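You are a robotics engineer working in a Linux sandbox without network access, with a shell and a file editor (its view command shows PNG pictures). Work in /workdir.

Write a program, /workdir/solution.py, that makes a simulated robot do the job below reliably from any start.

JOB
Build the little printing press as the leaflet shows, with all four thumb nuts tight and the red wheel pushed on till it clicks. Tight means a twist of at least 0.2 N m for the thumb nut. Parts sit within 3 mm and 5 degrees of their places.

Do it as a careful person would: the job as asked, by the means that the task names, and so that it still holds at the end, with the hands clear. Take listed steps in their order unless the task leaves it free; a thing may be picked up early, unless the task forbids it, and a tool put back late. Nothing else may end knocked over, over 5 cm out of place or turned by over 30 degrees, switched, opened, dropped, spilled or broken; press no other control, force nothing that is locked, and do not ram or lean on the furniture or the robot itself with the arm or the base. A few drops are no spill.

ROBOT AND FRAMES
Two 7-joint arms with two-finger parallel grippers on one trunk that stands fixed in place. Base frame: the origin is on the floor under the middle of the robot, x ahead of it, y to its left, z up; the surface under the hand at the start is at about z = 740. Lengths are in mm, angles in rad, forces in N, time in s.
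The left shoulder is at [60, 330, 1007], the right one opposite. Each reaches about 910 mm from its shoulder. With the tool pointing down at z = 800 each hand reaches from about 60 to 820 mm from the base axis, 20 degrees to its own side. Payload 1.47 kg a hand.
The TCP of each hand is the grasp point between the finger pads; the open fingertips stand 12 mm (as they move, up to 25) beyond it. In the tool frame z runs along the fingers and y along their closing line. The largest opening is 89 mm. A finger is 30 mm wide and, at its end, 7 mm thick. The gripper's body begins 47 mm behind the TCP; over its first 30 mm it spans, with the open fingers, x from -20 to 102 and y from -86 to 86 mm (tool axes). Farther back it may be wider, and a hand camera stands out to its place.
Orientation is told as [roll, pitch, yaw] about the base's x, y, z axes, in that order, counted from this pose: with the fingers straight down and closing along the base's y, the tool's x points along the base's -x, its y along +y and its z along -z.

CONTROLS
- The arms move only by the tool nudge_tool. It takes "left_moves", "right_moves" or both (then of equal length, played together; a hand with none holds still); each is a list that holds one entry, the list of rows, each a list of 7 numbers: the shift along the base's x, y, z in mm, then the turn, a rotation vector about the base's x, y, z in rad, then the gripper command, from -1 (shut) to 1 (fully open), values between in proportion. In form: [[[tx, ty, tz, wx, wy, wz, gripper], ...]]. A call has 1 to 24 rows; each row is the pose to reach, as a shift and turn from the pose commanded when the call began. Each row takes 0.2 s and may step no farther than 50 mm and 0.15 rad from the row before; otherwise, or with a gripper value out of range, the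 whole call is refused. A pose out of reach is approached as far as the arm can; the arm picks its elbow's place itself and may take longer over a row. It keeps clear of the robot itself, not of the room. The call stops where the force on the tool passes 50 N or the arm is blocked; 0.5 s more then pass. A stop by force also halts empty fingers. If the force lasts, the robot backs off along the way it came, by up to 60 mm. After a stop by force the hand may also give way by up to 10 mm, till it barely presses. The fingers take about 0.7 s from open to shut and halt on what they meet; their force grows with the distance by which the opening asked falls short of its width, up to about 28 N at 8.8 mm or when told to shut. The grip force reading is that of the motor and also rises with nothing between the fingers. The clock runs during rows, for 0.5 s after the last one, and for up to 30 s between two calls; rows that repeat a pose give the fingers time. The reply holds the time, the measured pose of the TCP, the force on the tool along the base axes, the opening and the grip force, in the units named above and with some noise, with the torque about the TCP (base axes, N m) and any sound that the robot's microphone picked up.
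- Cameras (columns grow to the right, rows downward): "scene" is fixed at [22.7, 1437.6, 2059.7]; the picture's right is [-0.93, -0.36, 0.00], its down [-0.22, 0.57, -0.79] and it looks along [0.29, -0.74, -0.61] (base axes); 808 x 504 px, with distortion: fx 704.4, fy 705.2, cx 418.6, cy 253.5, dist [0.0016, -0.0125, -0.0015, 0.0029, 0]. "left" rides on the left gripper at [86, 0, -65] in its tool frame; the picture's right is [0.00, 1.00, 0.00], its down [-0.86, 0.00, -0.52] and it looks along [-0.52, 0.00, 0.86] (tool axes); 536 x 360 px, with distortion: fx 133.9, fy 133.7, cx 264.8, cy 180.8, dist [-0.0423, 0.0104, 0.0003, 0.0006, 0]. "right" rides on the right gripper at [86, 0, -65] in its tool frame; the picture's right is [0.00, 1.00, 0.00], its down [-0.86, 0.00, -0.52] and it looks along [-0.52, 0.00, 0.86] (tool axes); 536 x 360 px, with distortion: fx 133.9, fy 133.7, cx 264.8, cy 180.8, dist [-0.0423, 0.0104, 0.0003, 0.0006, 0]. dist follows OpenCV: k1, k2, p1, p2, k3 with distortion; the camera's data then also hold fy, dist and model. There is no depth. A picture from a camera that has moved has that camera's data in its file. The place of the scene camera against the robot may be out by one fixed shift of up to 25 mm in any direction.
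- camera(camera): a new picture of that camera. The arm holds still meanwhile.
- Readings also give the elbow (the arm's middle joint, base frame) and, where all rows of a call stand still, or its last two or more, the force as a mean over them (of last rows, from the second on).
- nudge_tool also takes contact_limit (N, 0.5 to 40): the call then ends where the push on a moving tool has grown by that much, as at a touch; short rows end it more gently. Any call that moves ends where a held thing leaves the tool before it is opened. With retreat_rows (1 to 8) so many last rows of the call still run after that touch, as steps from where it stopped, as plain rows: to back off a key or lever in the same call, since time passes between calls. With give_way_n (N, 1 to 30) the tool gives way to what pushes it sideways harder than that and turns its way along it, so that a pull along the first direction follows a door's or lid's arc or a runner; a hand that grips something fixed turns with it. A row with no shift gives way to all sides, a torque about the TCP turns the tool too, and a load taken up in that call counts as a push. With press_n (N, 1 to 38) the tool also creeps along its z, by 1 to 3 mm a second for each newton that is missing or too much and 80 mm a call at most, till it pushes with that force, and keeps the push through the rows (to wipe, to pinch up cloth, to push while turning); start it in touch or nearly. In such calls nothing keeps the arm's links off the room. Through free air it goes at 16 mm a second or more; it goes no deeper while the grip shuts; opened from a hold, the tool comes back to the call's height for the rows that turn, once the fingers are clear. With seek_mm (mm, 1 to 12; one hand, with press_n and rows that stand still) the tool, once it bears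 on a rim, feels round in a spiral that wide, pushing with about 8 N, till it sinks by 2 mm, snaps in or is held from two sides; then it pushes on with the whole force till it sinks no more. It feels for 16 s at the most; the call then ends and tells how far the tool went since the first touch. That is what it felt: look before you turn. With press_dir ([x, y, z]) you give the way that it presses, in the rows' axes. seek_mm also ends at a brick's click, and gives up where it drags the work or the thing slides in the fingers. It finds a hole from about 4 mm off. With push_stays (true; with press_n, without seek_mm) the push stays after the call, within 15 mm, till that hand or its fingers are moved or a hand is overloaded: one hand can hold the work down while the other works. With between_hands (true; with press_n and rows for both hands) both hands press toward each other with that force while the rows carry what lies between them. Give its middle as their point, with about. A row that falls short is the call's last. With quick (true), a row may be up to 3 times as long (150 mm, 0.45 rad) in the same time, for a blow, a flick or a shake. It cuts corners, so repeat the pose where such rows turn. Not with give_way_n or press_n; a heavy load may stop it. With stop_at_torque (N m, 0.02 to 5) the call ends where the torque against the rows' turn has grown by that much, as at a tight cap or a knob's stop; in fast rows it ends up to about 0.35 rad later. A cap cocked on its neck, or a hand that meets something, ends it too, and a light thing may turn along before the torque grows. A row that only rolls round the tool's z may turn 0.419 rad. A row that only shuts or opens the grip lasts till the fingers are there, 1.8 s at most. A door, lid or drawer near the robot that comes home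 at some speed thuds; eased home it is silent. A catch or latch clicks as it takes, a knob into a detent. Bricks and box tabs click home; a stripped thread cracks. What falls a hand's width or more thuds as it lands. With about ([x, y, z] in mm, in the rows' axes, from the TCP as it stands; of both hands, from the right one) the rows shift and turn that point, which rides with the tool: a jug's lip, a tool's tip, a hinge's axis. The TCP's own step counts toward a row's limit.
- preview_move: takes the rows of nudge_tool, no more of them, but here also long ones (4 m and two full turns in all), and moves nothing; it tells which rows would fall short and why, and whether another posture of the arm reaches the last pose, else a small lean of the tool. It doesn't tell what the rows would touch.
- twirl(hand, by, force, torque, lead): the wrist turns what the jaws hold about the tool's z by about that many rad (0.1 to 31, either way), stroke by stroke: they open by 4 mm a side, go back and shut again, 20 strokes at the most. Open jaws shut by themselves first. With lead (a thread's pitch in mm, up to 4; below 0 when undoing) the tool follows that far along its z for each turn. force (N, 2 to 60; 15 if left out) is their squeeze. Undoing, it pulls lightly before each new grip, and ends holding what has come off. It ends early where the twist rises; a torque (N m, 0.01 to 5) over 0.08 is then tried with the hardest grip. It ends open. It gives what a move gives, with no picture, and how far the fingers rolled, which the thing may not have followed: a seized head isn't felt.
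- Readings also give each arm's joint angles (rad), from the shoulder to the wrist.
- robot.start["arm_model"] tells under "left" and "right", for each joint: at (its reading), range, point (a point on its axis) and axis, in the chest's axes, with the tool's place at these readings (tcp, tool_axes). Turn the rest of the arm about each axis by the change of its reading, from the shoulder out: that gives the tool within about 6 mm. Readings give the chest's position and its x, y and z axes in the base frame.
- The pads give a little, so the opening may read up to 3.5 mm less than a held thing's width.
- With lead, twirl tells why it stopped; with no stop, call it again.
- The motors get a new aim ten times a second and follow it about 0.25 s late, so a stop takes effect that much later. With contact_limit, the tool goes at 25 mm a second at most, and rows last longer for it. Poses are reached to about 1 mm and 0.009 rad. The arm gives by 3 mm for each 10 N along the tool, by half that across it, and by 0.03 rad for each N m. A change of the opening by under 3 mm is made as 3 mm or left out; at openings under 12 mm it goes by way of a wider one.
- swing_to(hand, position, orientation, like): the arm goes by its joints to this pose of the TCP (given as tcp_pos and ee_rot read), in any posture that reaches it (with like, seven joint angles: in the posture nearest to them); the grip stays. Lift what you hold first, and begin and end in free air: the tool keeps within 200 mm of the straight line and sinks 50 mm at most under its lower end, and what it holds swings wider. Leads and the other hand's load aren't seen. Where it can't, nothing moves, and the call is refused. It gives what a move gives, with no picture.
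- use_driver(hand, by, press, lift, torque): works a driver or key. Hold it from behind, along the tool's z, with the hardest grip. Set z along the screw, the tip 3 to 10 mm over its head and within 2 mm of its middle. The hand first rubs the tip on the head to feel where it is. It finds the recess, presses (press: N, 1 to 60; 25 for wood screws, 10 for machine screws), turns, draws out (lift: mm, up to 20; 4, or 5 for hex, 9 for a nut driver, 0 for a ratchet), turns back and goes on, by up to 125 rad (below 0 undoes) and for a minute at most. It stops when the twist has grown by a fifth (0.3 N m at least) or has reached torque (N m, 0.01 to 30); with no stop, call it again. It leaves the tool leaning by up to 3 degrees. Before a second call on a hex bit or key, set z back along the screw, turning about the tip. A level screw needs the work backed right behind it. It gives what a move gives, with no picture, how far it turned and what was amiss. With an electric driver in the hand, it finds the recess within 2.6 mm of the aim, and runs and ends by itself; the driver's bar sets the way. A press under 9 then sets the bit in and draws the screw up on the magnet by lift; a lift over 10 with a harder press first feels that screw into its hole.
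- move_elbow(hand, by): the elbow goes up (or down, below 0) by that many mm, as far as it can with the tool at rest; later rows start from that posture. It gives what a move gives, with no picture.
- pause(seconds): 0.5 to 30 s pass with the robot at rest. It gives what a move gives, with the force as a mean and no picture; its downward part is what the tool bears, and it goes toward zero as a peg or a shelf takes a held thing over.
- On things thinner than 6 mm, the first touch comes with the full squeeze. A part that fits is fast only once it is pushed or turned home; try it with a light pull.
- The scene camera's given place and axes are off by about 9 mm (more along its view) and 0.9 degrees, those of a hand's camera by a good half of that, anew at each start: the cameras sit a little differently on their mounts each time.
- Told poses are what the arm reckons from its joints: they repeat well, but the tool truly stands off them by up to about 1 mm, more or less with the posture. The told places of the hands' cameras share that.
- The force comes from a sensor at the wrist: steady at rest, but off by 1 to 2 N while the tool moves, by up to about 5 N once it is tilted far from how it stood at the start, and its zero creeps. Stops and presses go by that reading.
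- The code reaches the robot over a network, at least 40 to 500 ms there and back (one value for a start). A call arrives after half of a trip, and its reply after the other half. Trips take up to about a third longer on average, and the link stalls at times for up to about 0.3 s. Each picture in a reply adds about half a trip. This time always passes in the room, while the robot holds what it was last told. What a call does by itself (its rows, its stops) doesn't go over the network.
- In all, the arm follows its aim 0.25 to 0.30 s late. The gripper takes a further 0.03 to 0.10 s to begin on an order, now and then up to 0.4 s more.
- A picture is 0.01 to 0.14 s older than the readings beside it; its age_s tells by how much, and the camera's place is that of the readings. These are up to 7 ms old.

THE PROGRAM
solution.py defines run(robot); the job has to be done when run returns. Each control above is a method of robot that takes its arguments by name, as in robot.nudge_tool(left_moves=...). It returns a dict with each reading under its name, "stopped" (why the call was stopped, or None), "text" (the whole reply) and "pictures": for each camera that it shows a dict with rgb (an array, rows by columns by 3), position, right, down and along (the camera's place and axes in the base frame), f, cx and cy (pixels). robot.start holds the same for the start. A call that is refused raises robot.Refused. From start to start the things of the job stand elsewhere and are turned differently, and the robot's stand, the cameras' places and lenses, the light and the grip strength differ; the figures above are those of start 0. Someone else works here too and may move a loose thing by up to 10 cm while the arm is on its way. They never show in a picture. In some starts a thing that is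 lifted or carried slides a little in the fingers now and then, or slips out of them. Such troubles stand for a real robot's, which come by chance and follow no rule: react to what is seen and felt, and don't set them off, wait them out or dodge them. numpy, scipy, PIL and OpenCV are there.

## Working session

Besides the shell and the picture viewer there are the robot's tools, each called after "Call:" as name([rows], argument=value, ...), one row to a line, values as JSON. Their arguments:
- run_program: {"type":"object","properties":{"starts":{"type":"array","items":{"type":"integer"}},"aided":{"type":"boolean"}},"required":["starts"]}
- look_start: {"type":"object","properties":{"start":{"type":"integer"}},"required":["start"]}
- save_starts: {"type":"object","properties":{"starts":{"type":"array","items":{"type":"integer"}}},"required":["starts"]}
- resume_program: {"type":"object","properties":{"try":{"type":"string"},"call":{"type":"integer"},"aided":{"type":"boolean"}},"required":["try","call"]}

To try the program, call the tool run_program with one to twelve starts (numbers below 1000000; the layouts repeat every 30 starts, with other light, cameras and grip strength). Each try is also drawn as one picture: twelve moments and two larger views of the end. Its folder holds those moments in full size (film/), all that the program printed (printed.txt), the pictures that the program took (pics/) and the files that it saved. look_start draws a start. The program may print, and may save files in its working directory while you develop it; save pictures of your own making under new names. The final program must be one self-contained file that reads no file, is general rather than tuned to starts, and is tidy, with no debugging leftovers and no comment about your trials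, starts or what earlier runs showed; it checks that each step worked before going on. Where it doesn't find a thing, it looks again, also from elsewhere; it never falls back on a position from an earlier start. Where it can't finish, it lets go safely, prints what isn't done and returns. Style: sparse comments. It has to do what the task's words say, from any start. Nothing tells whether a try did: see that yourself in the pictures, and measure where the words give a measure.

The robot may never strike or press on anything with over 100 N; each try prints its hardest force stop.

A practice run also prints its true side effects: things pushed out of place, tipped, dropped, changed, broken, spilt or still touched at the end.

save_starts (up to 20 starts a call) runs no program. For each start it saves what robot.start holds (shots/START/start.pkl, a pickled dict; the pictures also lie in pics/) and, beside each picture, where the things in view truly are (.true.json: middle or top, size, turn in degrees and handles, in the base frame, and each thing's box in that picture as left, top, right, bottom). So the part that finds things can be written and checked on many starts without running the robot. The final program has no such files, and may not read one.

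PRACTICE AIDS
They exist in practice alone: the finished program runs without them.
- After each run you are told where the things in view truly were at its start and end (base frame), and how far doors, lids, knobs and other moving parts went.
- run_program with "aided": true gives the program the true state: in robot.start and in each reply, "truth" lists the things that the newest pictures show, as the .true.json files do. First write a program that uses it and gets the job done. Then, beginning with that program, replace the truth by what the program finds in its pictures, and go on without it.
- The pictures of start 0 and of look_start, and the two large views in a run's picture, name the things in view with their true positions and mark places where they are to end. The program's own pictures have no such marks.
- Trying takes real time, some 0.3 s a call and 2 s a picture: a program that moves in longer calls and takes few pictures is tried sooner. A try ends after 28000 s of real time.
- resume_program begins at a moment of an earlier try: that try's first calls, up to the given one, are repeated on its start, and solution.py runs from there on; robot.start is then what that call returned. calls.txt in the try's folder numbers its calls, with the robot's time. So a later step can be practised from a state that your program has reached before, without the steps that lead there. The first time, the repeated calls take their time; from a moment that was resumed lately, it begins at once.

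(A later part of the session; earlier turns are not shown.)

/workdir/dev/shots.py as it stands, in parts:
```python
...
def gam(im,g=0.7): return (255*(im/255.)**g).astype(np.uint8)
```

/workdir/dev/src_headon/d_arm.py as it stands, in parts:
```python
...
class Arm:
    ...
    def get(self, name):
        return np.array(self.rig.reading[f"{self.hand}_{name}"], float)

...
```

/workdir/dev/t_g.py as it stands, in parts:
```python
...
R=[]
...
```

View /workdir/runs/058_start1190/film.png

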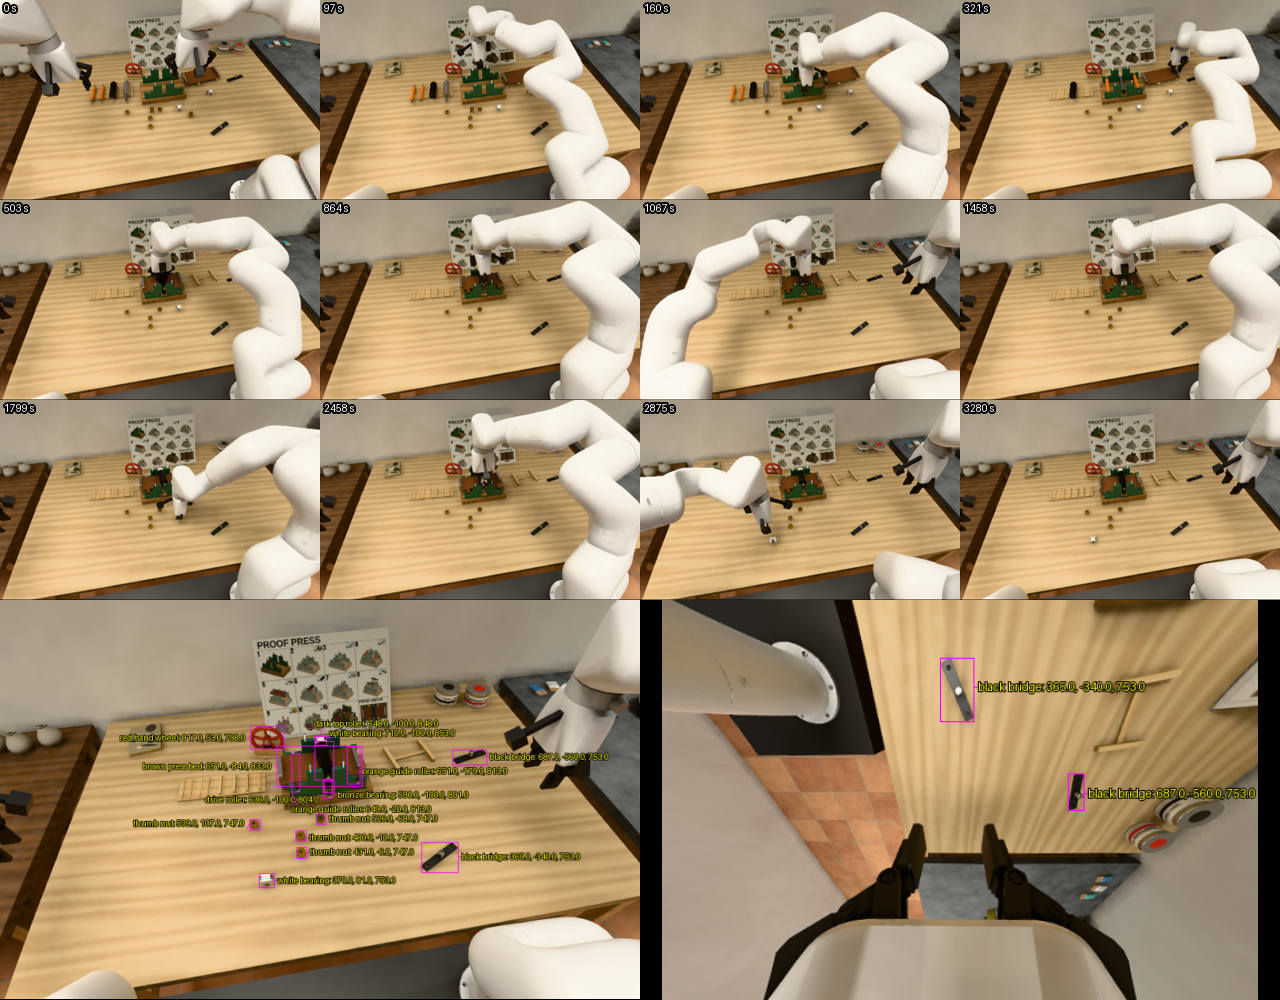

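View /workdir/runs/058_start1191/film.png

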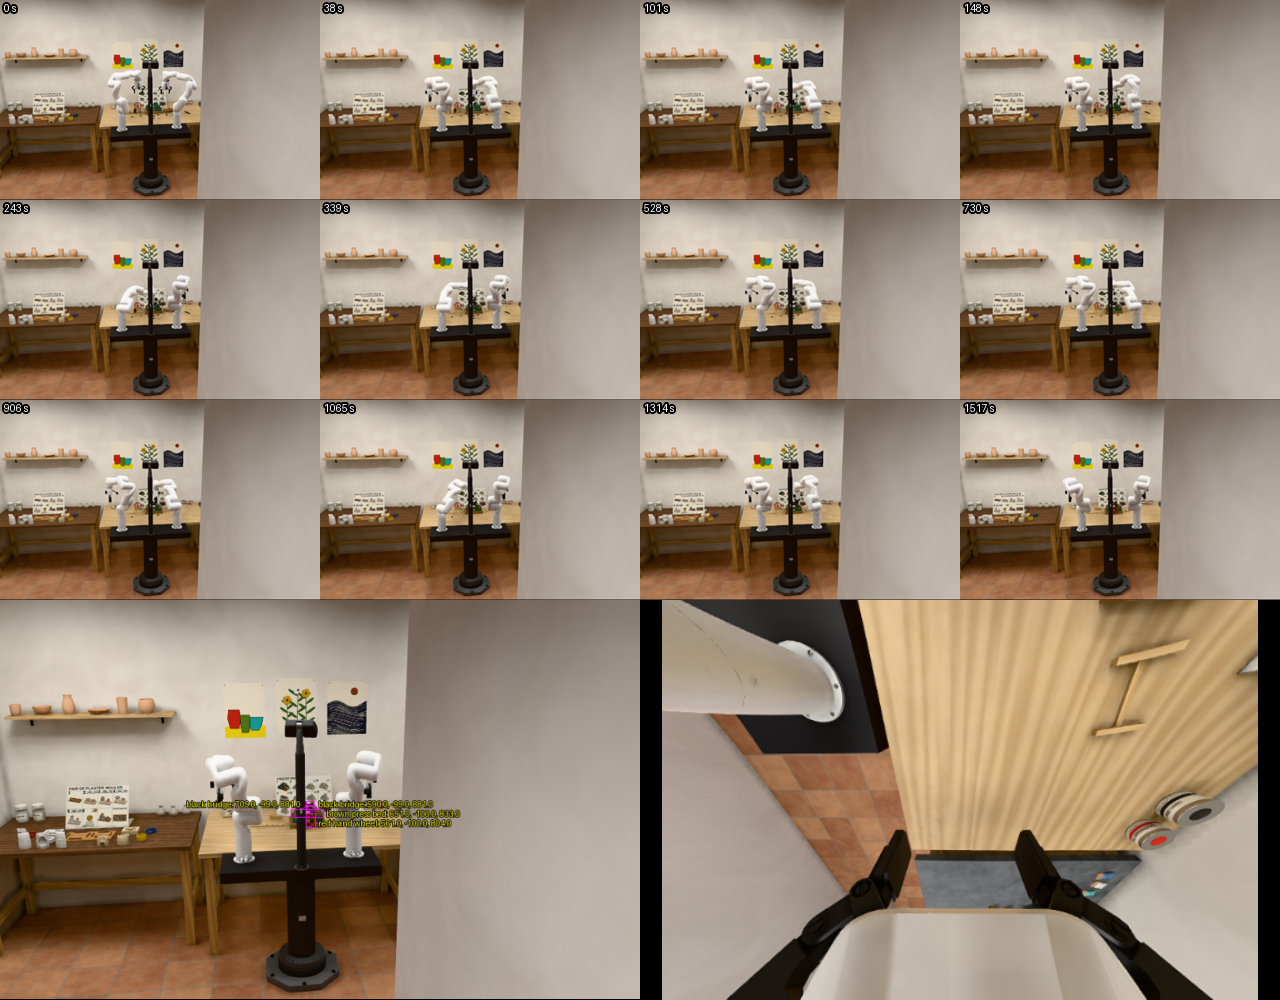

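```bash
cd /workdir/dev; sed -n 1,300p src/i_job.py
```

```text
# ---------------------------------------------------------------- handling parts

class Builder(Rig):
    def __init__(self, robot):
        super().__init__(robot)
        self.open, self.dead_ends = [(kind, seat) for kind in KINDS for seat in range(len(kind.seats))], []

    def seat_pose(self, kind, seat, F=None):
        return (self.F if F is None else F) @ flat(*kind.seats[seat])

    def entry(self, kind, seat):
        return shifted(self.seat_pose(kind, seat), kind.way * kind.short)

    def rides(self, kind, T):
        """Whether this is the bed with a corner up on a wall."""
        return kind is BED and apply(T, BED.solid.corners)[:, 2].max() - self.seat_pose(BED, 0)[2, 3] > BED.solid.high[2] + 3.5

    def sources(self, things):
        return [Stop(arm, t, t.T, self.obstacles(t)) for t in things for arm in self.arms]

    def plan_mount(self, sources, seat):
        kind = sources[0].kind
        goal, obstacles = self.entry(kind, seat), self.obstacles(*self.loose(kind))
        targets = {arm: Stop(arm, sources[0].thing, goal, obstacles, kind.rise, kind.way, kind.drop, False) for arm in self.arms}
        return best_plan([(source, targets[source.arm]) for source in sources]), targets

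    def free_spots(self, thing, near):
        """Level places on the table with room all round for this part and the fingers, the nearest first."""
        x, y = self.F[:2, 3]
        grid = table_grid(30.0, TABLE + 6, (310, x), (y - 480, y + 480)).reshape(-1, 3)
        room = np.min([S.distances(apply(inv(T), grid)) for S, T in self.obstacles(thing)], 0)
        room = np.minimum(room, grid[:, 0] - 270) - thing.solid.radius
        cost = np.linalg.norm(grid[:, :2] - near, axis=1) + 6 * np.maximum(70 - room, 0)
        return [grid[k] * (1, 1, 0) for k in np.argsort(cost) if room[k] > 15]

    def stands(self, thing, lies):
        """Free places for a part to lie in one of these ways."""
        kind = thing.kind
        for lie, spot in itertools.product(lies, self.free_spots(thing, vec(430, 0))[:12:6]):
            for quarter in range(4 if lie[2, 2] < 0.9 or kind.rest else 1 + kind.flips):
                yield flat(*spot, quarter * np.pi / 2) @ kind.lying(lie)

    def plan_shift(self, sources, targets):
        """A plan to lay a part down for a better grasp: upright, else nearer to it, else handier, else toppling."""
        thing, kind = sources[0].thing, sources[0].kind
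        obstacles, R = self.obstacles(thing), kind.toppled(thing.T)[:3, :3]
        tipped = R[2, 2] < 0.9

        def move(stops, poses, test=lambda T: True):
            for T in poses:
                plan = best_plan([(s, Stop(s.arm, thing, T, obstacles, 24, drop=10 * tipped)) for s in stops], 150)
                if plan and plan.arm.aversion(plan.goal[None] @ plan.hold)[0] < 0.5 and test(T):
                    return plan

        def at(T):
            return [Stop(arm, thing, T, obstacles) for arm in self.arms]

        def mountable(T):
            return not targets or best_plan([(s, targets[s.arm]) for s in at(T)])

        def untried(T):
            return all(np.any(np.greater(apart(kind.like(T, end), end), (12, 0.3))) for end in self.dead_ends)

        slots = [T for owner, T in self.slots
                 if owner is kind and kind.rest is RACK and clearance([(kind.solid, T)], self.solids(), 4) > 3]
        plan = move(sources, filter(untried, (*slots, *self.stands(thing, kind.lies[:1]))), mountable)
        if plan or not tipped:
            return plan
        better = sorted((lie for lie in kind.lies if lie[2, 2] > R[2, 2] + 0.5), key=lambda lie: -lie[2, 2])
        tilts = [R @ rot(axis * 0.8) for axis in (EY, -EY, EX, -EX)]
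        return move(sources, self.stands(thing, better[1:])) \
            or move(sources, self.stands(thing, [R]), lambda T: mountable(T) or move(at(T), self.stands(thing, better))) \
            or move(sources, self.stands(thing, [lie for lie in tilts if lie[2, 2] > R[2, 2] + 0.15]))

    def sight_loose(self, thing, view, reach, turn):
        """Finds a loose part anew, near where it should lie."""
        kind, S, others = thing.kind, thing.solid, self.solids(thing)
        rough = locate(S, turned(S, thing.T, np.radians(range(-turn, turn + 1, 12))), [view], [view.uncovered(others)], reach)
        guesses = [thing.T, rough]
        if apart(kind.toppled(rough), rough)[1] > 0.06:
            guesses.append(shifted(kind.lying(kind.toppled(rough)[:3, :3]), apply(rough, S.middle) * (1, 1, 0)))
        find = max((Find(kind, T, [view], others, 0.3) for T in guesses), key=lambda find: find.score)
        if find.pixels < 60:
            return
        if find.score < 0.5 or find.support < 0.12:
            self.forget(thing, True)
            raise Trouble(f"the {kind.name} is not where it was")
        unmoved, support, _ = settle(S, thing.T, [view], [0.6, 0.6, 0.5, 0.003, 0.003, 0.02], (3, 2, 1.5, 1.5), others)
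        thing.T = unmoved if support > 0.88 * find.support else kind.like(find.T, thing.T)

    def take(self, plan, lift=28):
        """Looks at the part from close by, pinches it and lifts it."""
        arm, thing = plan.arm, plan.thing
        kind, grasp = thing.kind, plan.turn @ plan.hold
        if thing.seat is None:
            planned = thing.T @ grasp
            self.sight_loose(thing, self.view_of(thing, arm, over(kind, planned, HOVER), plan.gap), 16, 24)
            shift, turn = apart(thing.T @ grasp, planned)
            if shift > 5 or turn > 0.12:
                raise Trouble(f"the {kind.name} lies otherwise")
        tool = thing.T @ grasp
        if self.busy is not arm or abs(arm.asked - plan.gap) > 2 or apart(arm.T, over(kind, tool, HOVER))[0] > 7:
            self.travel(arm, over(kind, tool, HOVER), plan.gap)
        if arm.creep(over(kind, tool, 30), tool, limit=6) < 3:
            arm.jaws(0)
        if arm.asked or abs(arm.gap - plan.width) > 2:
            arm.jaws(plan.gap)
            arm.line(over(kind, tool, HOVER))
            arm.shunned.append(tool)
            if thing.seat is None:
                self.forget(thing, True)
            raise Trouble(f"the {kind.name} was missed")
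        thing.hold = shifted(inv(plan.hold), (inv(arm.T) @ tool)[:3, 3] * (1, 0, 1))
        arm.load, thing.width, thing.origin = thing, arm.gap, thing.T @ plan.turn
        self.clicked &= kind is not WHEEL
        if lift and not arm.line(shifted(arm.T, lift * EZ), pace=0.1, hold=0, contact_limit=17):
            arm.line(tool, pace=0.1)
            self.let_go(arm)
            raise Trouble(f"the {kind.name} is caught")

    def sight_load(self, arm, view):
        """Finds how the part sits between the fingers, where it may have sagged or swung."""
        thing, camera = arm.load, inv(view.T) @ arm.T
        S, others, droop = thing.solid, self.solids(thing), 0.04 if thing.kind is BED else 0.004
        pivot = vec(0, 0, fingertip(thing.width) - 5)

        def fit(sag, sigma, reaches):
            def hold(x):
                sunk = shifted(thing.hold, -(sag + x[6]) * arm.T[2, :3])
                return nudged(sunk, x[:6], apply(inv(sunk), pivot))

            x, support, _ = align(S, [view], lambda x, k: camera @ hold(x), sigma, reaches, others)
            return support, hold(x)

        support, hold = fit(0, [1.2, 0.5, 0.5, droop, 0.012, 0.004, 0.4], (3, 2, 1.5, 1.5))
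        for slack, swing, gain in ((1, 0.015, 0.07), (5, 0.15, 0.15)):
            if slack == 1 or support < 0.35:
                sigma = [slack, 0.5, 0.5 * slack, 3 * droop, swing, 0.01, 3]
                other = max((fit(sag, sigma, (9, 6, 4, 3, 2, 1.5)[2 * (slack == 1):]) for sag in (2, 7)), key=lambda f: f[0])
                moved = np.linalg.norm(apply(other[1], S.corners) - apply(hold, S.corners), axis=1).max()
                if moved < 0.6 * S.radius and other[0] > support + (gain if moved > 2 else 0.3):
                    support, hold = other
        thing.hold, thing.T = hold, arm.T @ hold
        return support

    def sight_frame(self, view):
        """The frame as this picture shows it, which shares the picture's errors with the parts in it."""
        return settle(FRAME, self.F, [view], [1, 1, 0.7, 0.002, 0.002, 0.004], (3, 2, 1.5, 1.5), self.solids()[3:])[0]

    def feel_in(self, arm, tool, start, end):
        """Slides the load from `start` to `end` along its way; where it is held up, it is rubbed about till it drops in."""
        kind, way = arm.load.kind, arm.load.kind.way
        arm.send([shifted(tool, way * start)] * 3)
        idle, side, deepest = arm.force, np.zeros(3), np.inf

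        def bearing():
            """The height, the place to the side at which the load would be free, and the push from the side."""
            offset, push = (arm.T - tool)[:3, 3], arm.force - idle
            push -= way * (push @ way)
            return offset @ way, offset - way * (offset @ way) + 0.15 * push, np.linalg.norm(push)

        for attempt in range(10):
            arm.creep(shifted(tool, side + way * end), limit=8 if deepest < kind.drop else 4, sprung=attempt > 0)
            height, free, push = bearing()
            if kind is NUT and height < -0.8 and arm.creep(shifted(tool, side - 4 * way), limit=2) < 1:
                break
            if height < end + (3.2 if end < 0 else 1) or attempt > 3 and height < kind.drop - 8:
                return shifted(tool, side)
            if height < deepest - 2.5:
                base, deepest, widths = free, height, [2, 3, 2.5, 4]
            if push > 2.5 and np.linalg.norm(free - side) > 0.3:
                arm.send([shifted(tool, free + way * (height + 2))] * 2, sprung=True)
                side = free
            elif widths:
                rub = [shifted(tool, base + d + way * (height - 1.5)) for d in widths.pop(0) * kind.rub]
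                arm.send(rub, sprung=True, contact_limit=9)
                side = bearing()[1]
            else:
                break
        arm.line(shifted(tool, side + way * start), pace=0.25)
        raise Trouble(f"the {kind.name} does not go in")

    def set_in(self, plan, seat):
        """Brings the held part to its seat, slides it in and lets go."""
        arm, thing, kind, way = plan.arm, plan.thing, plan.thing.kind, plan.way
        for attempt in range(3):
            self.travel(arm, shifted(plan.goal, way * plan.rise) @ inv(thing.hold))
            view = self.look(arm)
            self.sight_load(arm, view)
            goal = self.sight_frame(view) @ inv(self.F) @ plan.goal
            tool = goal @ inv(thing.hold)
            if apart(tool, plan.goal @ plan.hold)[0] > 12 or arm.follow(arm.q, [shifted(tool, way * plan.rise)]) is None \
                    or clearance([(gripper(round(thing.width + 7))[0], shifted(tool, way * plan.drop))],
                                 self.obstacles(thing), 1) < 0:
                raise Trouble(f"the {kind.name} has slid in the fingers")
            arm.line(shifted(tool, way * plan.rise))
            try:
                if kind is BED:
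                    tilted = nudged(tool, np.r_[0, 0, 0, 0.04 * goal[:3, 0] * -1], thing.hold[:3, 3])
                    arm.line(shifted(tilted, way * plan.rise))
                    tool = shifted(tool, (self.feel_in(arm, tilted, plan.rise, 5) - tilted)[:3, 3])
                    if arm.creep(shifted(tool, -1.5 * way), limit=6) > 3:
                        arm.line(shifted(tilted, way * 5), shifted(tilted, way * plan.rise), pace=0.25)
                        raise Trouble("the bed does not go down")
                    # A slight wag lets the far end drop between the walls.
                    arm.send([nudged(arm.T, np.r_[0, 0, 0, a * EZ], np.zeros(3)) for a in np.repeat([0.013, -0.013, 0], 3)])
                else:
                    tool = self.feel_in(arm, tool, plan.rise, plan.drop or -1.5)
                break
            except Trouble:
                arm.check_load()
                if attempt == 2:
                    arm.shunned.append(tool)
                    raise
        self.let_go(arm, way)
        thing.T, thing.seat = goal if kind is NUT else plan.goal, seat

    def let_go(self, arm, way=EZ):
        width = arm.load.width
        arm.jaws(width + 9)
        clear = arm.T @ flat(0, 0, -18)
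        arm.line(clear, tool_pose(arm.raised(stance(shifted(clear, 25 * way)), 0)), pace=0.2, hold=2, contact_limit=15)

    def set_down(self, arm, T, drop=0):
        """Lays the held part down, or lets it go just above the table; unless it stands firmly, it has to be found anew."""
        thing = arm.load
        self.travel(arm, shifted(T, 24 * EZ) @ inv(thing.hold))
        self.sight_load(arm, self.look(arm))
        tool = T @ inv(thing.hold)
        if apart(tool, arm.T)[1] > 0.25:
            tool = shifted(arm.T, -24 * EZ)
        arm.line(shifted(tool, 20 * EZ))
        arm.creep(shifted(tool, (drop or -4) * EZ))
        T = arm.T @ thing.hold
        thing.T, thing.seat = rested(thing.kind, thing.kind.toppled(T)), None
        self.let_go(arm)
        if drop or T[2, 2] < 0.97 or Thing(thing.kind, thing.origin).on_press:
            self.forget(thing)

    def put_back(self, arm):
        """Lays the held part where it was taken from, else on a free spot; else it is let go there as it hangs."""
        thing = arm.load
        hand, obstacles = gripper(round(thing.width + 8))[0], self.obstacles(thing)
        lying = thing.kind.lying(thing.kind.toppled(arm.T @ thing.hold)[:3, :3])
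        spots = self.free_spots(thing, arm.T[:2, 3])[:24:6]
        for T in [thing.origin] + [shifted(lying, spot + h * EZ) for h in (0, 8, 16) for spot in spots]:
            tool = T @ inv(thing.hold)
            above = shifted(tool, 24 * EZ)
            if clearance([(hand, tool)], obstacles, 1) > 0 and (T is thing.origin or arm.reaches([above, tool], obstacles)) \
                    and all(apart(above, failed)[0] > 5 for failed in arm.shunned):
                return self.set_down(arm, T)
        next(self.tour(arm, [(*spot[:2], 930, 0, 0, yaw * arm.side) for spot in spots for yaw in (1.57, 0.5)]), None)
        arm.creep(shifted(arm.T, (TABLE - arm.T[2, 3]) * EZ))
        thing.T = arm.T @ thing.hold
        self.forget(thing)
        self.let_go(arm)

    def plan_push(self, thing, point, gap):
        """An arm and a tool pose with the fingertips' foremost edge at this point of a seated part."""
        way, hand, options = thing.kind.way, gripper(round(gap))[0], []
        swings = (0,) if gap else (0, 0.35, -0.35)
        for arm, lean, swing, sign in itertools.product(self.arms, np.radians(range(-65, 66, 5)), swings, (0, np.pi)):
            R = rot(EZ * swing) @ rot(EY * lean) @ DOWN @ rot(EZ * sign)
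            tool = pose(point - R @ vec(-15 * np.sign(way @ R[:, 0]), 0, fingertip(gap)), R)
            if lean and R[:, 2] @ way < -0.7 and arm.stretch(tool) < REACH - 4:
                inward = R[:2, 0] @ unit(arm.shoulder[:2] - point[:2])
                cost = abs(lean) + abs(swing) + 0.3 * (arm is not self.busy) + 3 * max(inward - 0.7, 0)
                options.append((cost + arm.aversion(tool[None])[0], arm, tool))
        for _, arm, tool in sorted(options, key=lambda option: option[0]):
            if clearance([(hand, tool)], self.obstacles(thing), 3) > 1 \
                    and clearance([(hand, shifted(tool, (4 + thing.kind.short) * way))], self.obstacles(), 3) > 1.5 \
                    and arm.reaches([shifted(tool, 25 * way), shifted(tool, -5 * way)], self.obstacles()):
                return arm, tool
        raise Stuck(f"the {thing.kind.name} can't be pushed home")

    def push_home(self, thing):
        """Pushes a white bearing down with the shut fingers, or the wheel's rim with the open ones till it clicks."""
        kind, way = thing.kind, thing.kind.way
        home, gap = self.seat_pose(kind, thing.seat), OPEN if kind is WHEEL else 0
        arm, tool = self.plan_push(thing, apply(home, kind.knob), gap)
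        self.travel(arm, shifted(tool, 25 * way), gap)
        idle = arm.force
        arm.creep(shifted(tool, -2 * way), limit=5)
        for _ in range(32):
            left, push = (arm.T - tool)[:3, 3] @ way, (arm.force - idle) @ way
            firm = push > 44 or self.clicked if kind is WHEEL else push > (8 if left < 1.5 else 20)
            if firm or left < -7 or not arm.send([shifted(arm.aim, -way)] * 3, sprung=True):
                break
        arm.line(shifted(tool, 3 * way), pace=0.02, hold=0, sprung=True)
        arm.line(shifted(tool, 25 * way), pace=0.3)
        if not (self.clicked if kind is WHEEL else abs(left) < 2.5):
            arm.shunned.append(tool)
            if kind is WHITE and left > 9:
                # It stands on the axle with its closed end.
                thing.T, thing.seat = overturned(shifted(home, left * EZ)), None
            raise Trouble(f"the {kind.name} does not go home")
        thing.T = home
```

```bash
cd /workdir/dev; sed -n 520,730p src/i_job.py; ls ../runs/058_start1191/pics | tail -8; cat dv.py
```

```text
            upright = [t for t in parts if kind is not NUT or t.T[2, 2] > 0.9]
            plan, targets = self.plan_mount(self.sources(upright or parts), seat)
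            if plan and (upright or not self.shift(parts, targets)):
                self.take(plan)
                self.set_in(plan, seat)
                self.dead_ends.clear()
                return plan.thing
            if not plan:
                self.dead_ends += [t.T for t in parts]
                if not (self.shift(parts, targets) or self.free(parts)):
                    break
        for thing in self.loose(kind):
            self.forget(thing, True)
        raise Trouble(f"no {kind.name} can be taken")

    def overlook(self, point):
        """A picture of a point of the press from above."""
        x, y, _ = point
        for arm in sorted(self.arms, key=lambda a: abs(y - a.shoulder[1]) - 200 * (a is self.busy)):
            for view in self.tour(arm, [(x - 50, y, 935, 0, 0, 0.6 * arm.side), (x, y, 935, 0, -0.2, 1.57 * arm.side)]):
                return view
        raise Trouble("the press can't be looked at")

    def gauge(self, thing, view, guesses, sigma):
        """Where a part is in the press, how well its outline is met there, and how well its colour."""
        seen = self.sight_frame(view) @ inv(self.F)
        others = [(S, seen @ T) for S, T in self.solids(thing)]
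        fits = [settle(thing.solid, seen @ T, [view], sigma, (4, 3, 2, 1.5), others) for T in guesses]
        T, support, _ = max(fits, key=lambda fit: fit[1] + 0.08 * (fit is fits[0]))
        return inv(seen) @ T, support, likeness(thing.solid, T, [view], others)[0]

    def confirm(self, thing):
        """Checks that a part is in its seat, or on the way in if it still has to be pushed."""
        kind, S, view = thing.kind, thing.solid, self.look(self.busy)
        slack = 0 if kind.knob is None else kind.drop
        guesses = [shifted(thing.T, kind.way * h) for h in range(0, slack + 13, 6)]
        if kind in EASILY_UPSET:
            across = np.cross(EZ, thing.T[:3, np.argmax(S.high - S.low)])
            guesses += [nudged(thing.T, np.r_[abs(h) * EZ, h / 42 * across], S.middle) for h in (7, -7, 12, -12)]
        for last in (False, True):
            if last or likeness(S, thing.T, [view], self.solids(thing))[1] > 150:
                T, support, colour = self.gauge(thing, view, guesses,
                                                [1, 1, 1, 0.02, 0.02, 0.02] + 2 * np.r_[abs(kind.way), 0, 0, 0])
                present = support + 0.1 * colour > 0.3
                if present and (T - thing.T)[:3, 3] @ kind.way < slack + 5 and not self.rides(kind, T):
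                    return
            view = None if last else self.overlook(thing.middle)
        thing.T, thing.seat = T, None
        if not present:
            self.forget(thing)
        raise Trouble(f"the {kind.name} is not in its seat")

    # ------------------------------------------------------------ nuts and bed

    def plan_stroke(self, nut):
        """The arm and the tool poses for the longest turn of this nut, as upright as may be."""
        obstacles, options = self.obstacles(nut), []
        home = self.seat_pose(NUT, nut.seat)[:3, 3]
        for lean in (0, 0.14, -0.14, 0.28, -0.28, 0.42, -0.42):
            R = rot(EY * lean) @ DOWN
            hold = pose(EZ * (3.5 + 12 * abs(lean)) - R[:, 2] * fingertip(24.8), R)
            tools = np.array([flat(*home, -a) @ hold for a in np.arange(45) * STEP])
            free = np.array([clearance([(gripper(32)[0], T)], obstacles, 3) > 1 for T in tools])
            for arm in self.arms:
                inward = np.sum(tools[:, :2, 0] * unit(arm.shoulder[:2] - tools[:, :2, 3]), 1)
                good = np.tile(free & (arm.stretch(tools) < REACH - 4) & (inward < 0.8), 2)
                for k in np.nonzero(good[:45])[0]:
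                    run = np.arange(k, k + np.argmin(np.r_[good[k:k + 19], False])) % 45
                    cost = 8 * abs(lean) - len(run) + inward[run].max() + 2 * (arm is not self.busy) \
                        + 8 * arm.aversion(tools[k:k + 1])[0]
                    options.append((cost, arm, tools[run]))
            if lean <= 0 and options and min(option[0] for option in options) < 8 * abs(lean) - 17.5:
                break
        for _, arm, tools in sorted(options, key=lambda option: option[0])[:30]:
            if len(tools) > 5 and arm.reaches([shifted(tools[0], 28 * EZ), *tools], obstacles):
                heights = np.arange(len(tools))[::-1] * PITCH / 45
                return arm, [shifted(T, (nut.T[:3, 3] - home) * (1, 1, 0) + h * EZ) for T, h in zip(tools, heights)]
        raise Stuck("a thumb nut is out of reach")

    def tighten(self, nut):
        """Runs the nut down its stud, stroke by stroke, and on till it takes a firm twist."""
        arm, stroke = self.plan_stroke(nut)
        axis, turned_by, twists = nut.T[:3, 3], 0.0, []

        def twisted():
            return arm.get("ft_torque")[2] + np.cross(arm.T[:3, 3] - axis, arm.force)[2] / 1000

        def leave():
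            arm.jaws(33)
            arm.line(shifted(arm.T, 30 * EZ), hold=2)

        self.travel(arm, shifted(stroke[0], 28 * EZ), 33)
        if arm.creep(stroke[0], limit=6) > 2.5:
            arm.shunned.append(stroke[0])
            leave()
            raise Trouble("the fingers don't get down to the thumb nut")
        idle = twisted()
        arm.jaws(0)
        while turned_by < 11 * 2 * np.pi and abs(arm.gap - 24.3) < 2.5:
            if not arm.send(stroke[1:], sprung=True, stop_at_torque=0.12):
                for _ in range(min(12, int(apart(arm.aim, stroke[-1])[1] / 0.05))):
                    arm.send([nudged(arm.aim, vec(0, 0, 0, 0, 0, -0.05), apply(inv(arm.aim), axis))] * 3, sprung=True)
                    twists.append(twisted() - idle)
                    if twists[-1] > 0.3 or sum(t > 0.23 for t in twists) > 9:
                        leave()
                        nut.T = shifted(nut.T, -EZ * NUT.short)
                        return
            angle = apart(arm.aim, stroke[0])[1]
            back = stroke[min(int(angle / STEP), len(stroke) - 1)::-1] + stroke[:1] * 2
            arm.send([arm.aim] + back, [33] * len(back) + [0], sprung=True)
            turned_by += angle
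        # A nut that has not taken the thread comes off with a light pull.
        if arm.gap > 20 and arm.creep(shifted(arm.T, 22 * EZ), limit=6) < 4:
            nut.hold, nut.width, nut.seat, arm.load = inv(stroke[0]) @ nut.T, arm.gap, None, nut
        else:
            leave()
        raise Trouble("the thumb nut does not get tight")

    def slide(self, thing, by, limit):
        """Pinches a seated part and slides it along, at most till it bears on something."""
        plan = best_plan([(source, source) for source in self.sources([thing])])
        if plan is None:
            raise Trouble(f"the {thing.kind.name} can't be got at")
        arm = plan.arm
        self.take(plan, 0)
        start = arm.T
        for _ in range(4):
            left = by + 0.3 * EZ - (arm.T - start)[:3, 3]
            if left @ unit(by) < 0.4:
                break
            if not arm.line(shifted(arm.T, left), pace=0.025, hold=2, contact_limit=limit):
                arm.send([shifted(arm.T, -0.5 * unit(by))] * 3)
                break
        thing.T = shifted(thing.T, (arm.T - start)[:3, 3] * (1, 1, 0))
        self.let_go(arm)

    def centre_bed(self):
        """Rolls the bed to the middle of the press, if it has run off."""
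        bed = self.seated(BED, 0)
        for _ in range(4):
            guesses = [shifted(bed.T, EY * d) for d in (0, 7, -7, 14, -14, 21, -21, 28, -28)]
            T, _, _ = self.gauge(bed, self.overlook(bed.middle + 30 * EX), guesses, [0.5, 6, 0.5, 0.003, 0.003, 0.003])
            bed.T = shifted(bed.T, EY * (T - bed.T)[1, 3])
            back = EY * (self.F - bed.T)[1, 3]
            if abs(back[1]) < 1.5:
                return
            self.slide(bed, back, 20)
        raise Trouble("the bed does not stay in the middle")

    # ------------------------------------------------------------ the whole job

    def persist(self, step, *arguments):
        """Tries a step till it works."""
        for _ in range(20):
            try:
                self.recover()
                return step(*arguments)
            except Trouble as trouble:
                reason = str(trouble)
        raise Stuck(reason)

    def seated(self, kind, seat):
        return next((t for t in self.things if t.kind is kind and t.seat == seat), None)

    def fit(self, kind, seat):
        if kind is WHITE and not self.seated(kind, seat):
            self.clear_press(kind)
            # The top roller has to stand aside for the bearing to pass.
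            self.slide(self.seated(TOP, 0), -7 * np.sign(kind.seats[seat][0]) * self.F[:3, 0], 10)
        thing = self.seated(kind, seat) or self.mount(kind, seat)
        self.confirm(thing)
        if kind in EASILY_UPSET and seat:
            self.confirm(self.seated(kind, 0) or self.mount(kind, 0))
        bed = self.seated(BED, 0)
        if kind is BED or bed and abs(bed.T - self.F)[1, 3] > 8:
            self.centre_bed()
        if kind is NUT:
            self.tighten(thing)
        elif kind.knob is not None:
            self.push_home(thing)

    def finish(self):
        """Centres the bed, which the wheel may have moved, and makes sure that the wheel has stayed on."""
        self.centre_bed()
        if not self.clicked:
            self.fit(WHEEL, 0)
            self.centre_bed()

    def build(self):
        self.persist(self.survey)
        self.persist(self.search, KINDS)
        self.persist(self.clear_site)
        while self.open:
            self.persist(self.fit, *self.open[0])
            self.open.pop(0)
        self.persist(self.finish)


def run(robot):
    builder = Builder(robot)
    try:
        builder.build()
    except Exception as reason:
        print(f"Not finished: {reason}.")
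        print("Not done:", ", ".join(f"{kind.name} {seat + 1}" for kind, seat in builder.open)
              or "the last check of bed and wheel")
    try:
        builder.persist(builder.park)
    except Stuck:
        print("The hands could not be cleared away.")
581_left.json
581_left.png
589_left.json
589_left.png
595_left.json
595_left.png
620_right.json
620_right.png
import sys,glob,pickle,time,json
for f in sorted(glob.glob('/workdir/dev/src/*.py')): exec(compile(open(f).read(),f,'exec'))
from shots import sheet,gam
np.set_printoptions(suppress=True,linewidth=200,precision=2)
class FakeRig: pass
def dataset(run):
    rig=FakeRig(); arms={}; views=[]; truth={}
    for f in sorted(glob.glob(f'/workdir/runs/{run}/shot_*.pkl')):
        d=pickle.load(open(f,'rb')); rig.reading=d; h=list(d['pictures'])[0]
        if h not in arms: arms[h]=Arm(rig,h)
        v=View(d['pictures'][h],arms[h]); v.name=f.split('shot_')[1][:-4]; views.append(v)
        for t in d.get('truth',[]): truth[(t['name'],tuple(t['centre']))]=t
    return arms,views,list(truth.values())
def overlay(v,items,size=500,pad=8,others=()):
    E=[v.edges(S,inv(v.T)@T,others) for S,T in items]; uv=np.vstack([e[1] for e in E]); o=np.concatenate([e[4] for e in E])
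    if not len(uv): return np.zeros((10,10,3),np.uint8)
    x0,y0=np.maximum(uv.min(0)-pad,0).astype(int); x1,y1=(uv.max(0)+pad).astype(int)
    sub=(v.rgb[y0:y1,x0:x1]*255).astype(np.uint8); z=size/max(sub.shape[:2])
    im=gam(cv2.resize(sub,None,fx=z,fy=z,interpolation=cv2.INTER_CUBIC))
    for p,a in zip(uv,o): cv2.circle(im,tuple(np.round(((p-[x0,y0]+.5)*z-.5)*16).astype(int).tolist()),14,(255,0,0) if a else (0,255,255),-1,cv2.LINE_AA,4)
    return im[::-1,::-1].copy()
NAMES={'bronze bearing':'bronze bearing','drive roller':'drive roller','orange guide roller':'guide roller','brown press bed':'bed','dark top roller':'top roller','white bearing':'white bearing','black bridge':'bridge','thumb nut':'thumb nut','red hand wheel':'wheel'}
KIND={k.name:k for k in KINDS}; SOL={k.name:k.solid for k in KINDS}
def true_pose(t):
    k=NAMES[t['name']]; S=SOL[k]; R=rot(EZ*np.radians(t['yaw']+90))
    return k,pose(np.array(t['centre'])-R@S.middle,R)
def crop(v,c,size,n=520,g=0.7,items=(),others=()):
    eye=v.T[:3,3]; d=unit(np.array(c,float)-eye); ex=-v.T[:3,0]; ex=unit(ex-d*(ex@d)); ey=np.cross(d,ex)
    a=np.linspace(-size/2,size/2,n); P=np.array(c)+a[None,:,None]*ex+a[:,None,None]*ey
    uv=v.project(apply(inv(v.T),P)).astype(np.float32)
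    im=gam((np.clip(cv2.remap(v.rgb,uv[...,0],uv[...,1],cv2.INTER_CUBIC),0,1)*255).astype(np.uint8),g)
    for S,T in items:
        e=v.edges(S,inv(v.T)@T,others); r=apply(T,e[0])-eye; r=r/(r@d)[:,None]*np.linalg.norm(np.array(c)-eye)
        for p,o in zip(np.c_[r@ex,r@ey]/size*(n-1)+(n-1)/2,e[4]): cv2.circle(im,tuple(np.round(p*16).astype(int).tolist()),14,(255,0,0) if o else (0,255,255),-1,cv2.LINE_AA,4)
    return im
def shot(f):
    f=glob.glob(f if f.startswith('/') else f'/workdir/runs/{f}*')[0]
    d=pickle.load(open(f,'rb')); rig=FakeRig(); rig.reading=d; h=list(d['pictures'])[0]; a=Arm(rig,h); a.mount=d['mount']
    v=View(d['pictures'][h],a); v.d=d; v.name=f.split('shot_')[1][:-4]; return v
def scene(f):
    """A Builder as it stood at a saved shot, and the view."""
    f=glob.glob(f'/workdir/runs/{f}*')[0]; d=pickle.load(open(f,'rb'))
    bot=FakeRig(); bot.start=d; bot.Refused=KeyError; B=Builder(bot); B.leaflet=d.get('leaflet',flat(210,-60,0)); B.F=d['F']; h=list(d['pictures'])[0]
    for n,T,seat in d['things']: t=Thing(KIND[n],T); t.seat=seat; B.things.append(t)
    a=B.arms[HANDS.index(h)]; a.mount=d['mount']
    if d.get('load'):
        n,hold,w=d['load']; c=B.loose(KIND[n]); a.load=t=c[d.get('index',0)]; t.hold,t.width=hold,w
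    v=View(d['pictures'][h],a); v.d=d; return B,a,v
def state(f,reading=None):
    d=pickle.load(open(sorted(glob.glob(f'/workdir/runs/{f}*'))[0],'rb')); bot=FakeRig(); bot.start=d.get('reading',reading); bot.Refused=KeyError; B=Builder(bot); B.leaflet=d.get('leaflet',flat(210,-60,0)); B.F=d['F']
    for n,T,seat in d['things']: t=Thing(KIND[n],T); t.seat=seat; B.things.append(t)
    B.rests=[(KIND[n].rest,T) for n,T in d['rests']]; B.slots=[(KIND[n],T) for n,T in d['slots']]; B.open=[(KIND[n],s) for n,s in d['open']]
    for a,m,g in zip(B.arms,d['mounts'],d['asked']): a.mount=m; a.asked=g
    B.busy=d['busy'] and B.arms[HANDS.index(d['busy'])]
    return B
```

```bash
cd /workdir/dev; export OMP_NUM_THREADS=1 OPENBLAS_NUM_THREADS=1; cat ../runs/058_start1191/pics/595_left.json; cat > t_pic.py <<'E'
import json,glob,cv2,numpy as np,sys
from shots import gam
def load(f):
    d=json.load(open(f[:-4]+'.json')); im=cv2.imread(f)[...,::-1]; return d,im
def pcrop(f,c,size,n=400,g=0.7):
    d,im=load(f); eye=np.array(d['position']); R=np.c_[d['right'],d['down'],d['along']]
    c=np.array(c,float); w=(c-eye)/np.linalg.norm(c-eye); ex=-R[:,0]; ex=ex-w*(ex@w); ex/=np.linalg.norm(ex); ey=np.cross(w,ex)
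    a=np.linspace(-size/2,size/2,n); P=c+a[None,:,None]*ex+a[:,None,None]*ey
    Q=(P-eye)@R; K=np.array([[d['f'],0,d['cx']],[0,d.get('fy',d['f']),d['cy']],[0,0,1]])
    uv=cv2.projectPoints(Q.reshape(-1,1,3),np.zeros(3),np.zeros(3),K,np.array(d['dist'],float))[0].reshape(n,n,2).astype(np.float32)
    out=gam(cv2.remap(np.ascontiguousarray(im),uv[...,0],uv[...,1],cv2.INTER_CUBIC),g).copy()
    cv2.putText(out,f.split('/')[-1][:-4],(4,14),0,0.5,(255,255,0),1); return out
def grid(ims,cols,name):
    while len(ims)%cols: ims.append(np.zeros_like(ims[0]))
    cv2.imwrite(name,np.vstack([np.hstack(ims[i:i+cols]) for i in range(0,len(ims),cols)])[...,::-1])
def pics(run): return sorted(glob.glob(f'/workdir/runs/{run}/pics/*_[lr]*.png'),key=lambda f:int(f.split('/')[-1].split('_')[0]))
E
python - <<'E'
from t_pic import *
P=pics('058_start1191'); print([p.split('/')[-1] for p in P[-5:]])
grid([pcrop(f,(650,-100,860),260,480) for f in P[-3:]],3,'/tmp/a.png')
for f in pics('058_start1190'):
    d,_=load(f); print(f.split('/')[-1][:-4],np.round(d['position']).astype(int).tolist(),end='; ')
E
```

```text
{"position": [546.8, -100.3, 931.7], "right": [0.0016, -1.0, 0.002], "down": [-0.9959, -0.0015, 0.0908], "along": [-0.0908, -0.0021, -0.9959], "f": 133.9, "cx": 264.8, "cy": 180.8, "fy": 133.7, "dist": [-0.0423, 0.0104, 0.0003, 0.0006, 0], "model": "radial", "age_s": 0.036}['532_right.png', '581_left.png', '589_left.png', '595_left.png', '620_right.png']
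000_left [321, 220, 1158]; 000_right [344, -169, 1134]; 005_left [454, 171, 1056]; 008_left [536, -122, 999]; 010_left [612, -172, 1000]; 013_left [721, -102, 1028]; 015_left [721, 176, 1059]; 018_left [495, 127, 1059]; 024_right [454, -377, 1054]; 027_right [548, -75, 999]; 029_right [635, -18, 1000]; 032_right [720, -103, 1027]; 034_right [721, -383, 1057]; 040_right [383, -197, 890]; 048_right [709, -13, 969]; 061_right [709, -12, 931]; 064_right [588, -50, 999]; 068_right [438, -12, 882]; 079_right [589, -192, 961]; 086_right [590, -194, 950]; 091_right [469, -50, 999]; 096_left [765, 103, 918]; 104_left [721, -88, 986]; 112_left [718, -87, 941]; 115_left [786, 294, 898]; 124_left [562, -19, 927]; 133_left [563, -20, 942]; 138_left [792, 244, 893]; 146_left [556, -146, 914]; 153_left [552, -139, 927]; 154_left [552, -139, 927]; 160_right [834, -443, 907]; 166_right [734, -203, 998]; 179_right [733, -202, 961]; 182_right [558, -50, 999]; 186_left [776, 182, 912]; 193_left [728, -80, 981]; 200_left [726, -78, 978]; 214_right [596, -274, 890]; 222_right [709, -193, 969]; 228_right [711, -195, 996]; 255_left [509, -263, 900]; 264_right [516, -83, 985]; 266_right [379, -174, 984]; 268_right [555, -54, 998]; 281_left [450, -97, 878]; 289_left [363, -152, 849]; 308_right [467, -73, 898]; 315_right [589, -12, 981]; 340_right [591, -11, 980]; 366_right [587, -10, 976]; 393_right [466, -71, 865]; 409_right [466, -72, 898]; 416_right [588, -184, 980]; 442_right [591, -185, 980]; 461_right [591, -186, 980]; 476_right [465, -70, 862]; 494_left [467, -71, 900]; 502_left [589, -185, 982]; 527_left [590, -187, 982]; 544_left [591, -186, 981]; 572_left [467, -71, 869]; 592_left [466, -71, 900]; 598_left [589, -14, 981]; 613_left [590, -12, 981]; 638_left [588, -13, 978]; 665_left [466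, -72, 869]; 683_right [373, -152, 895]; 691_right [675, -99, 975]; 705_right [677, -99, 975]; 719_right [676, -98, 976]; 738_right [373, -150, 865]; 755_left [374, -150, 897]; 763_left [676, -98, 977]; 777_left [677, -100, 976]; 791_left [676, -99, 977]; 808_left [374, -150, 867]; 824_right [467, -72, 898]; 830_right [589, -12, 981]; 856_right [590, -10, 980]; 870_right [590, -11, 980]; 884_right [468, -70, 864]; 900_right [467, -70, 898]; 907_right [590, -186, 980]; 933_right [591, -185, 980]; 953_right [591, -185, 980]; 970_right [463, -69, 985]; 972_right [327, -160, 983]; 974_right [503, -41, 998]; 988_right [408, -141, 889]; 993_right [291, 99, 859]; 1001_left [369, -4, 985]; 1003_left [235, 86, 985]; 1007_left [410, -33, 998]; 1010_left [485, 54, 849]; 1016_left [414, 82, 899]; 1023_left [370, -5, 899]; 1030_left [590, -185, 982]; 1044_left [590, -188, 982]; 1069_left [588, -187, 977]; 1096_left [370, -7, 869]; 1113_left [370, -6, 900]; 1120_left [589, -14, 982]; 1145_left [591, -12, 981]; 1160_left [590, -12, 981]; 1186_left [370, -6, 864]; 1204_right [283, 80, 896]; 1211_right [504, -99, 975]; 1225_right [503, -98, 975]; 1239_right [502, -97, 974]; 1254_right [282, 80, 865]; 1271_right [371, 130, 922]; 1277_right [590, -46, 1006]; 1295_right [588, -46, 1001]; 1320_right [587, -46, 1001]; 1346_right [369, 133, 892]; 1362_right [368, -31, 864]; 1370_right [560, 13, 984]; 1372_right [424, -79, 984]; 1374_right [599, 41, 998]; 1380_left [450, -4, 985]; 1382_left [314, 87, 985]; 1384_left [490, -32, 999]; 1396_right [445, 80, 933]; 1402_right [245, 81, 779]; 1412_left [370, -5, 985]; 1414_left [236, 85, 986]; 1416_left [410, -34, 998]; 1419_left [490, 83, 848]; 1425_left [414, 80, 898]; 1436_right [370, -30, 864]; 1442_right [588, -208, 945]; 1467_right [588, -209, 944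]; 1483_right [589, -210, 941]; 1510_right [373, -31, 836]; 1531_left [369, 134, 923]; 1538_left [590, -150, 1008]; 1564_left [590, -152, 1010]; 1590_left [591, -153, 1009]; 1617_left [369, 132, 893]; 
```

```bash
cd /workdir/dev; export OMP_NUM_THREADS=1 OPENBLAS_NUM_THREADS=1; python - <<'E'
from t_pic import *
P={f.split('/')[-1].split('_')[0]:f for f in pics('058_start1190')}
ims=[pcrop(P[k],(640,-100,850),210,380) for k in ('182','193','200','222','228','255','264','268','315','340','366','416')]
grid(ims,4,'/tmp/b.png')
E
sed -n 165,300p ../runs/058_start1190/calls.txt | tr '\n' ';'
```

```text
165 407.6 s nudge_tool;166 409.6 s nudge_tool;167 413.3 s nudge_tool;168 418.7 s nudge_tool;169 420.1 s nudge_tool;170 422.7 s nudge_tool;171 424.5 s nudge_tool;172 426.0 s nudge_tool;173 427.1 s nudge_tool;174 430.2 s nudge_tool;175 431.7 s nudge_tool;176 436.2 s nudge_tool;177 436.5 s camera;178 442.1 s nudge_tool;179 443.7 s nudge_tool;180 445.9 s nudge_tool;181 451.8 s nudge_tool;182 456.1 s nudge_tool;183 457.9 s nudge_tool;184 458.2 s camera;185 459.7 s nudge_tool;186 461.1 s nudge_tool;187 463.5 s nudge_tool;188 464.7 s nudge_tool;189 467.8 s nudge_tool;190 468.0 s camera;191 469.8 s nudge_tool;192 473.6 s nudge_tool;193 476.9 s nudge_tool;194 478.3 s nudge_tool;195 479.7 s nudge_tool;196 481.1 s nudge_tool;197 482.5 s nudge_tool;198 483.9 s nudge_tool;199 487.1 s nudge_tool;200 488.7 s nudge_tool;201 490.4 s nudge_tool;202 492.0 s nudge_tool;203 493.8 s nudge_tool;204 499.2 s nudge_tool;205 500.6 s nudge_tool;206 503.2 s nudge_tool;207 505.0 s nudge_tool;208 506.6 s nudge_tool;209 508.2 s nudge_tool;210 510.6 s nudge_tool;211 513.7 s nudge_tool;212 518.0 s nudge_tool;213 519.2 s nudge_tool;214 523.6 s nudge_tool;215 523.9 s camera;216 529.5 s nudge_tool;217 530.9 s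 nudge_tool;218 532.2 s nudge_tool;219 533.8 s nudge_tool;220 537.9 s nudge_tool;221 539.3 s nudge_tool;222 542.3 s nudge_tool;223 542.6 s camera;224 545.5 s nudge_tool;225 545.8 s camera;226 550.4 s nudge_tool;227 550.7 s camera;228 553.5 s nudge_tool;229 557.0 s nudge_tool;230 562.4 s nudge_tool;231 563.8 s nudge_tool;232 565.7 s nudge_tool;233 567.1 s nudge_tool;234 568.3 s nudge_tool;235 571.3 s nudge_tool;236 575.9 s nudge_tool;237 577.2 s nudge_tool;238 581.5 s nudge_tool;239 581.8 s camera;240 587.4 s nudge_tool;241 588.8 s nudge_tool;242 591.0 s nudge_tool;243 597.6 s nudge_tool;244 610.4 s nudge_tool;245 612.3 s nudge_tool;246 612.6 s camera;247 614.0 s nudge_tool;248 616.9 s nudge_tool;249 618.1 s nudge_tool;250 621.1 s nudge_tool;251 625.3 s nudge_tool;252 626.5 s nudge_tool;253 630.1 s nudge_tool;254 635.5 s nudge_tool;255 637.5 s nudge_tool;256 639.5 s nudge_tool;257 640.9 s nudge_tool;258 642.5 s nudge_tool;259 645.5 s nudge_tool;260 647.2 s nudge_tool;261 648.9 s nudge_tool;262 651.6 s swing_to;263 654.0 s nudge_tool;264 654.3 s camera;265 660.0 s nudge_tool;266 661.4 s nudge_tool;267 663.6 s nudge_tool;268 667.0 s nudge_tool;269 668.8 s nudge_tool;270 669.1 s camera;271 670.5 s nudge_tool;272 671.9 s nudge_tool;273 673.3 s nudge_tool;274 674.5 s nudge_tool;275 675.9 s nudge_tool;276 677.1 s nudge_tool;277 678.5 s nudge_tool;278 679.8 s nudge_tool;279 681.4 s nudge_tool;280 686.2 s nudge_tool;281 687.6 s nudge_tool;282 689.7 s nudge_tool;283 691.1 s nudge_tool;284 695.8 s nudge_tool;285 697.3 s nudge_tool;286 698.5 s nudge_tool;287 700.0 s nudge_tool;288 701.3 s nudge_tool;289 702.9 s nudge_tool;290 704.9 s nudge_tool;291 706.3 s nudge_tool;292 707.4 s nudge_tool;293 708.8 s nudge_tool;294 709.1 s camera;295 710.6 s nudge_tool;296 712.0 s nudge_tool;297 713.3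 s nudge_tool;298 718.1 s nudge_tool;299 719.5 s nudge_tool;300 724.3 s nudge_tool;
```

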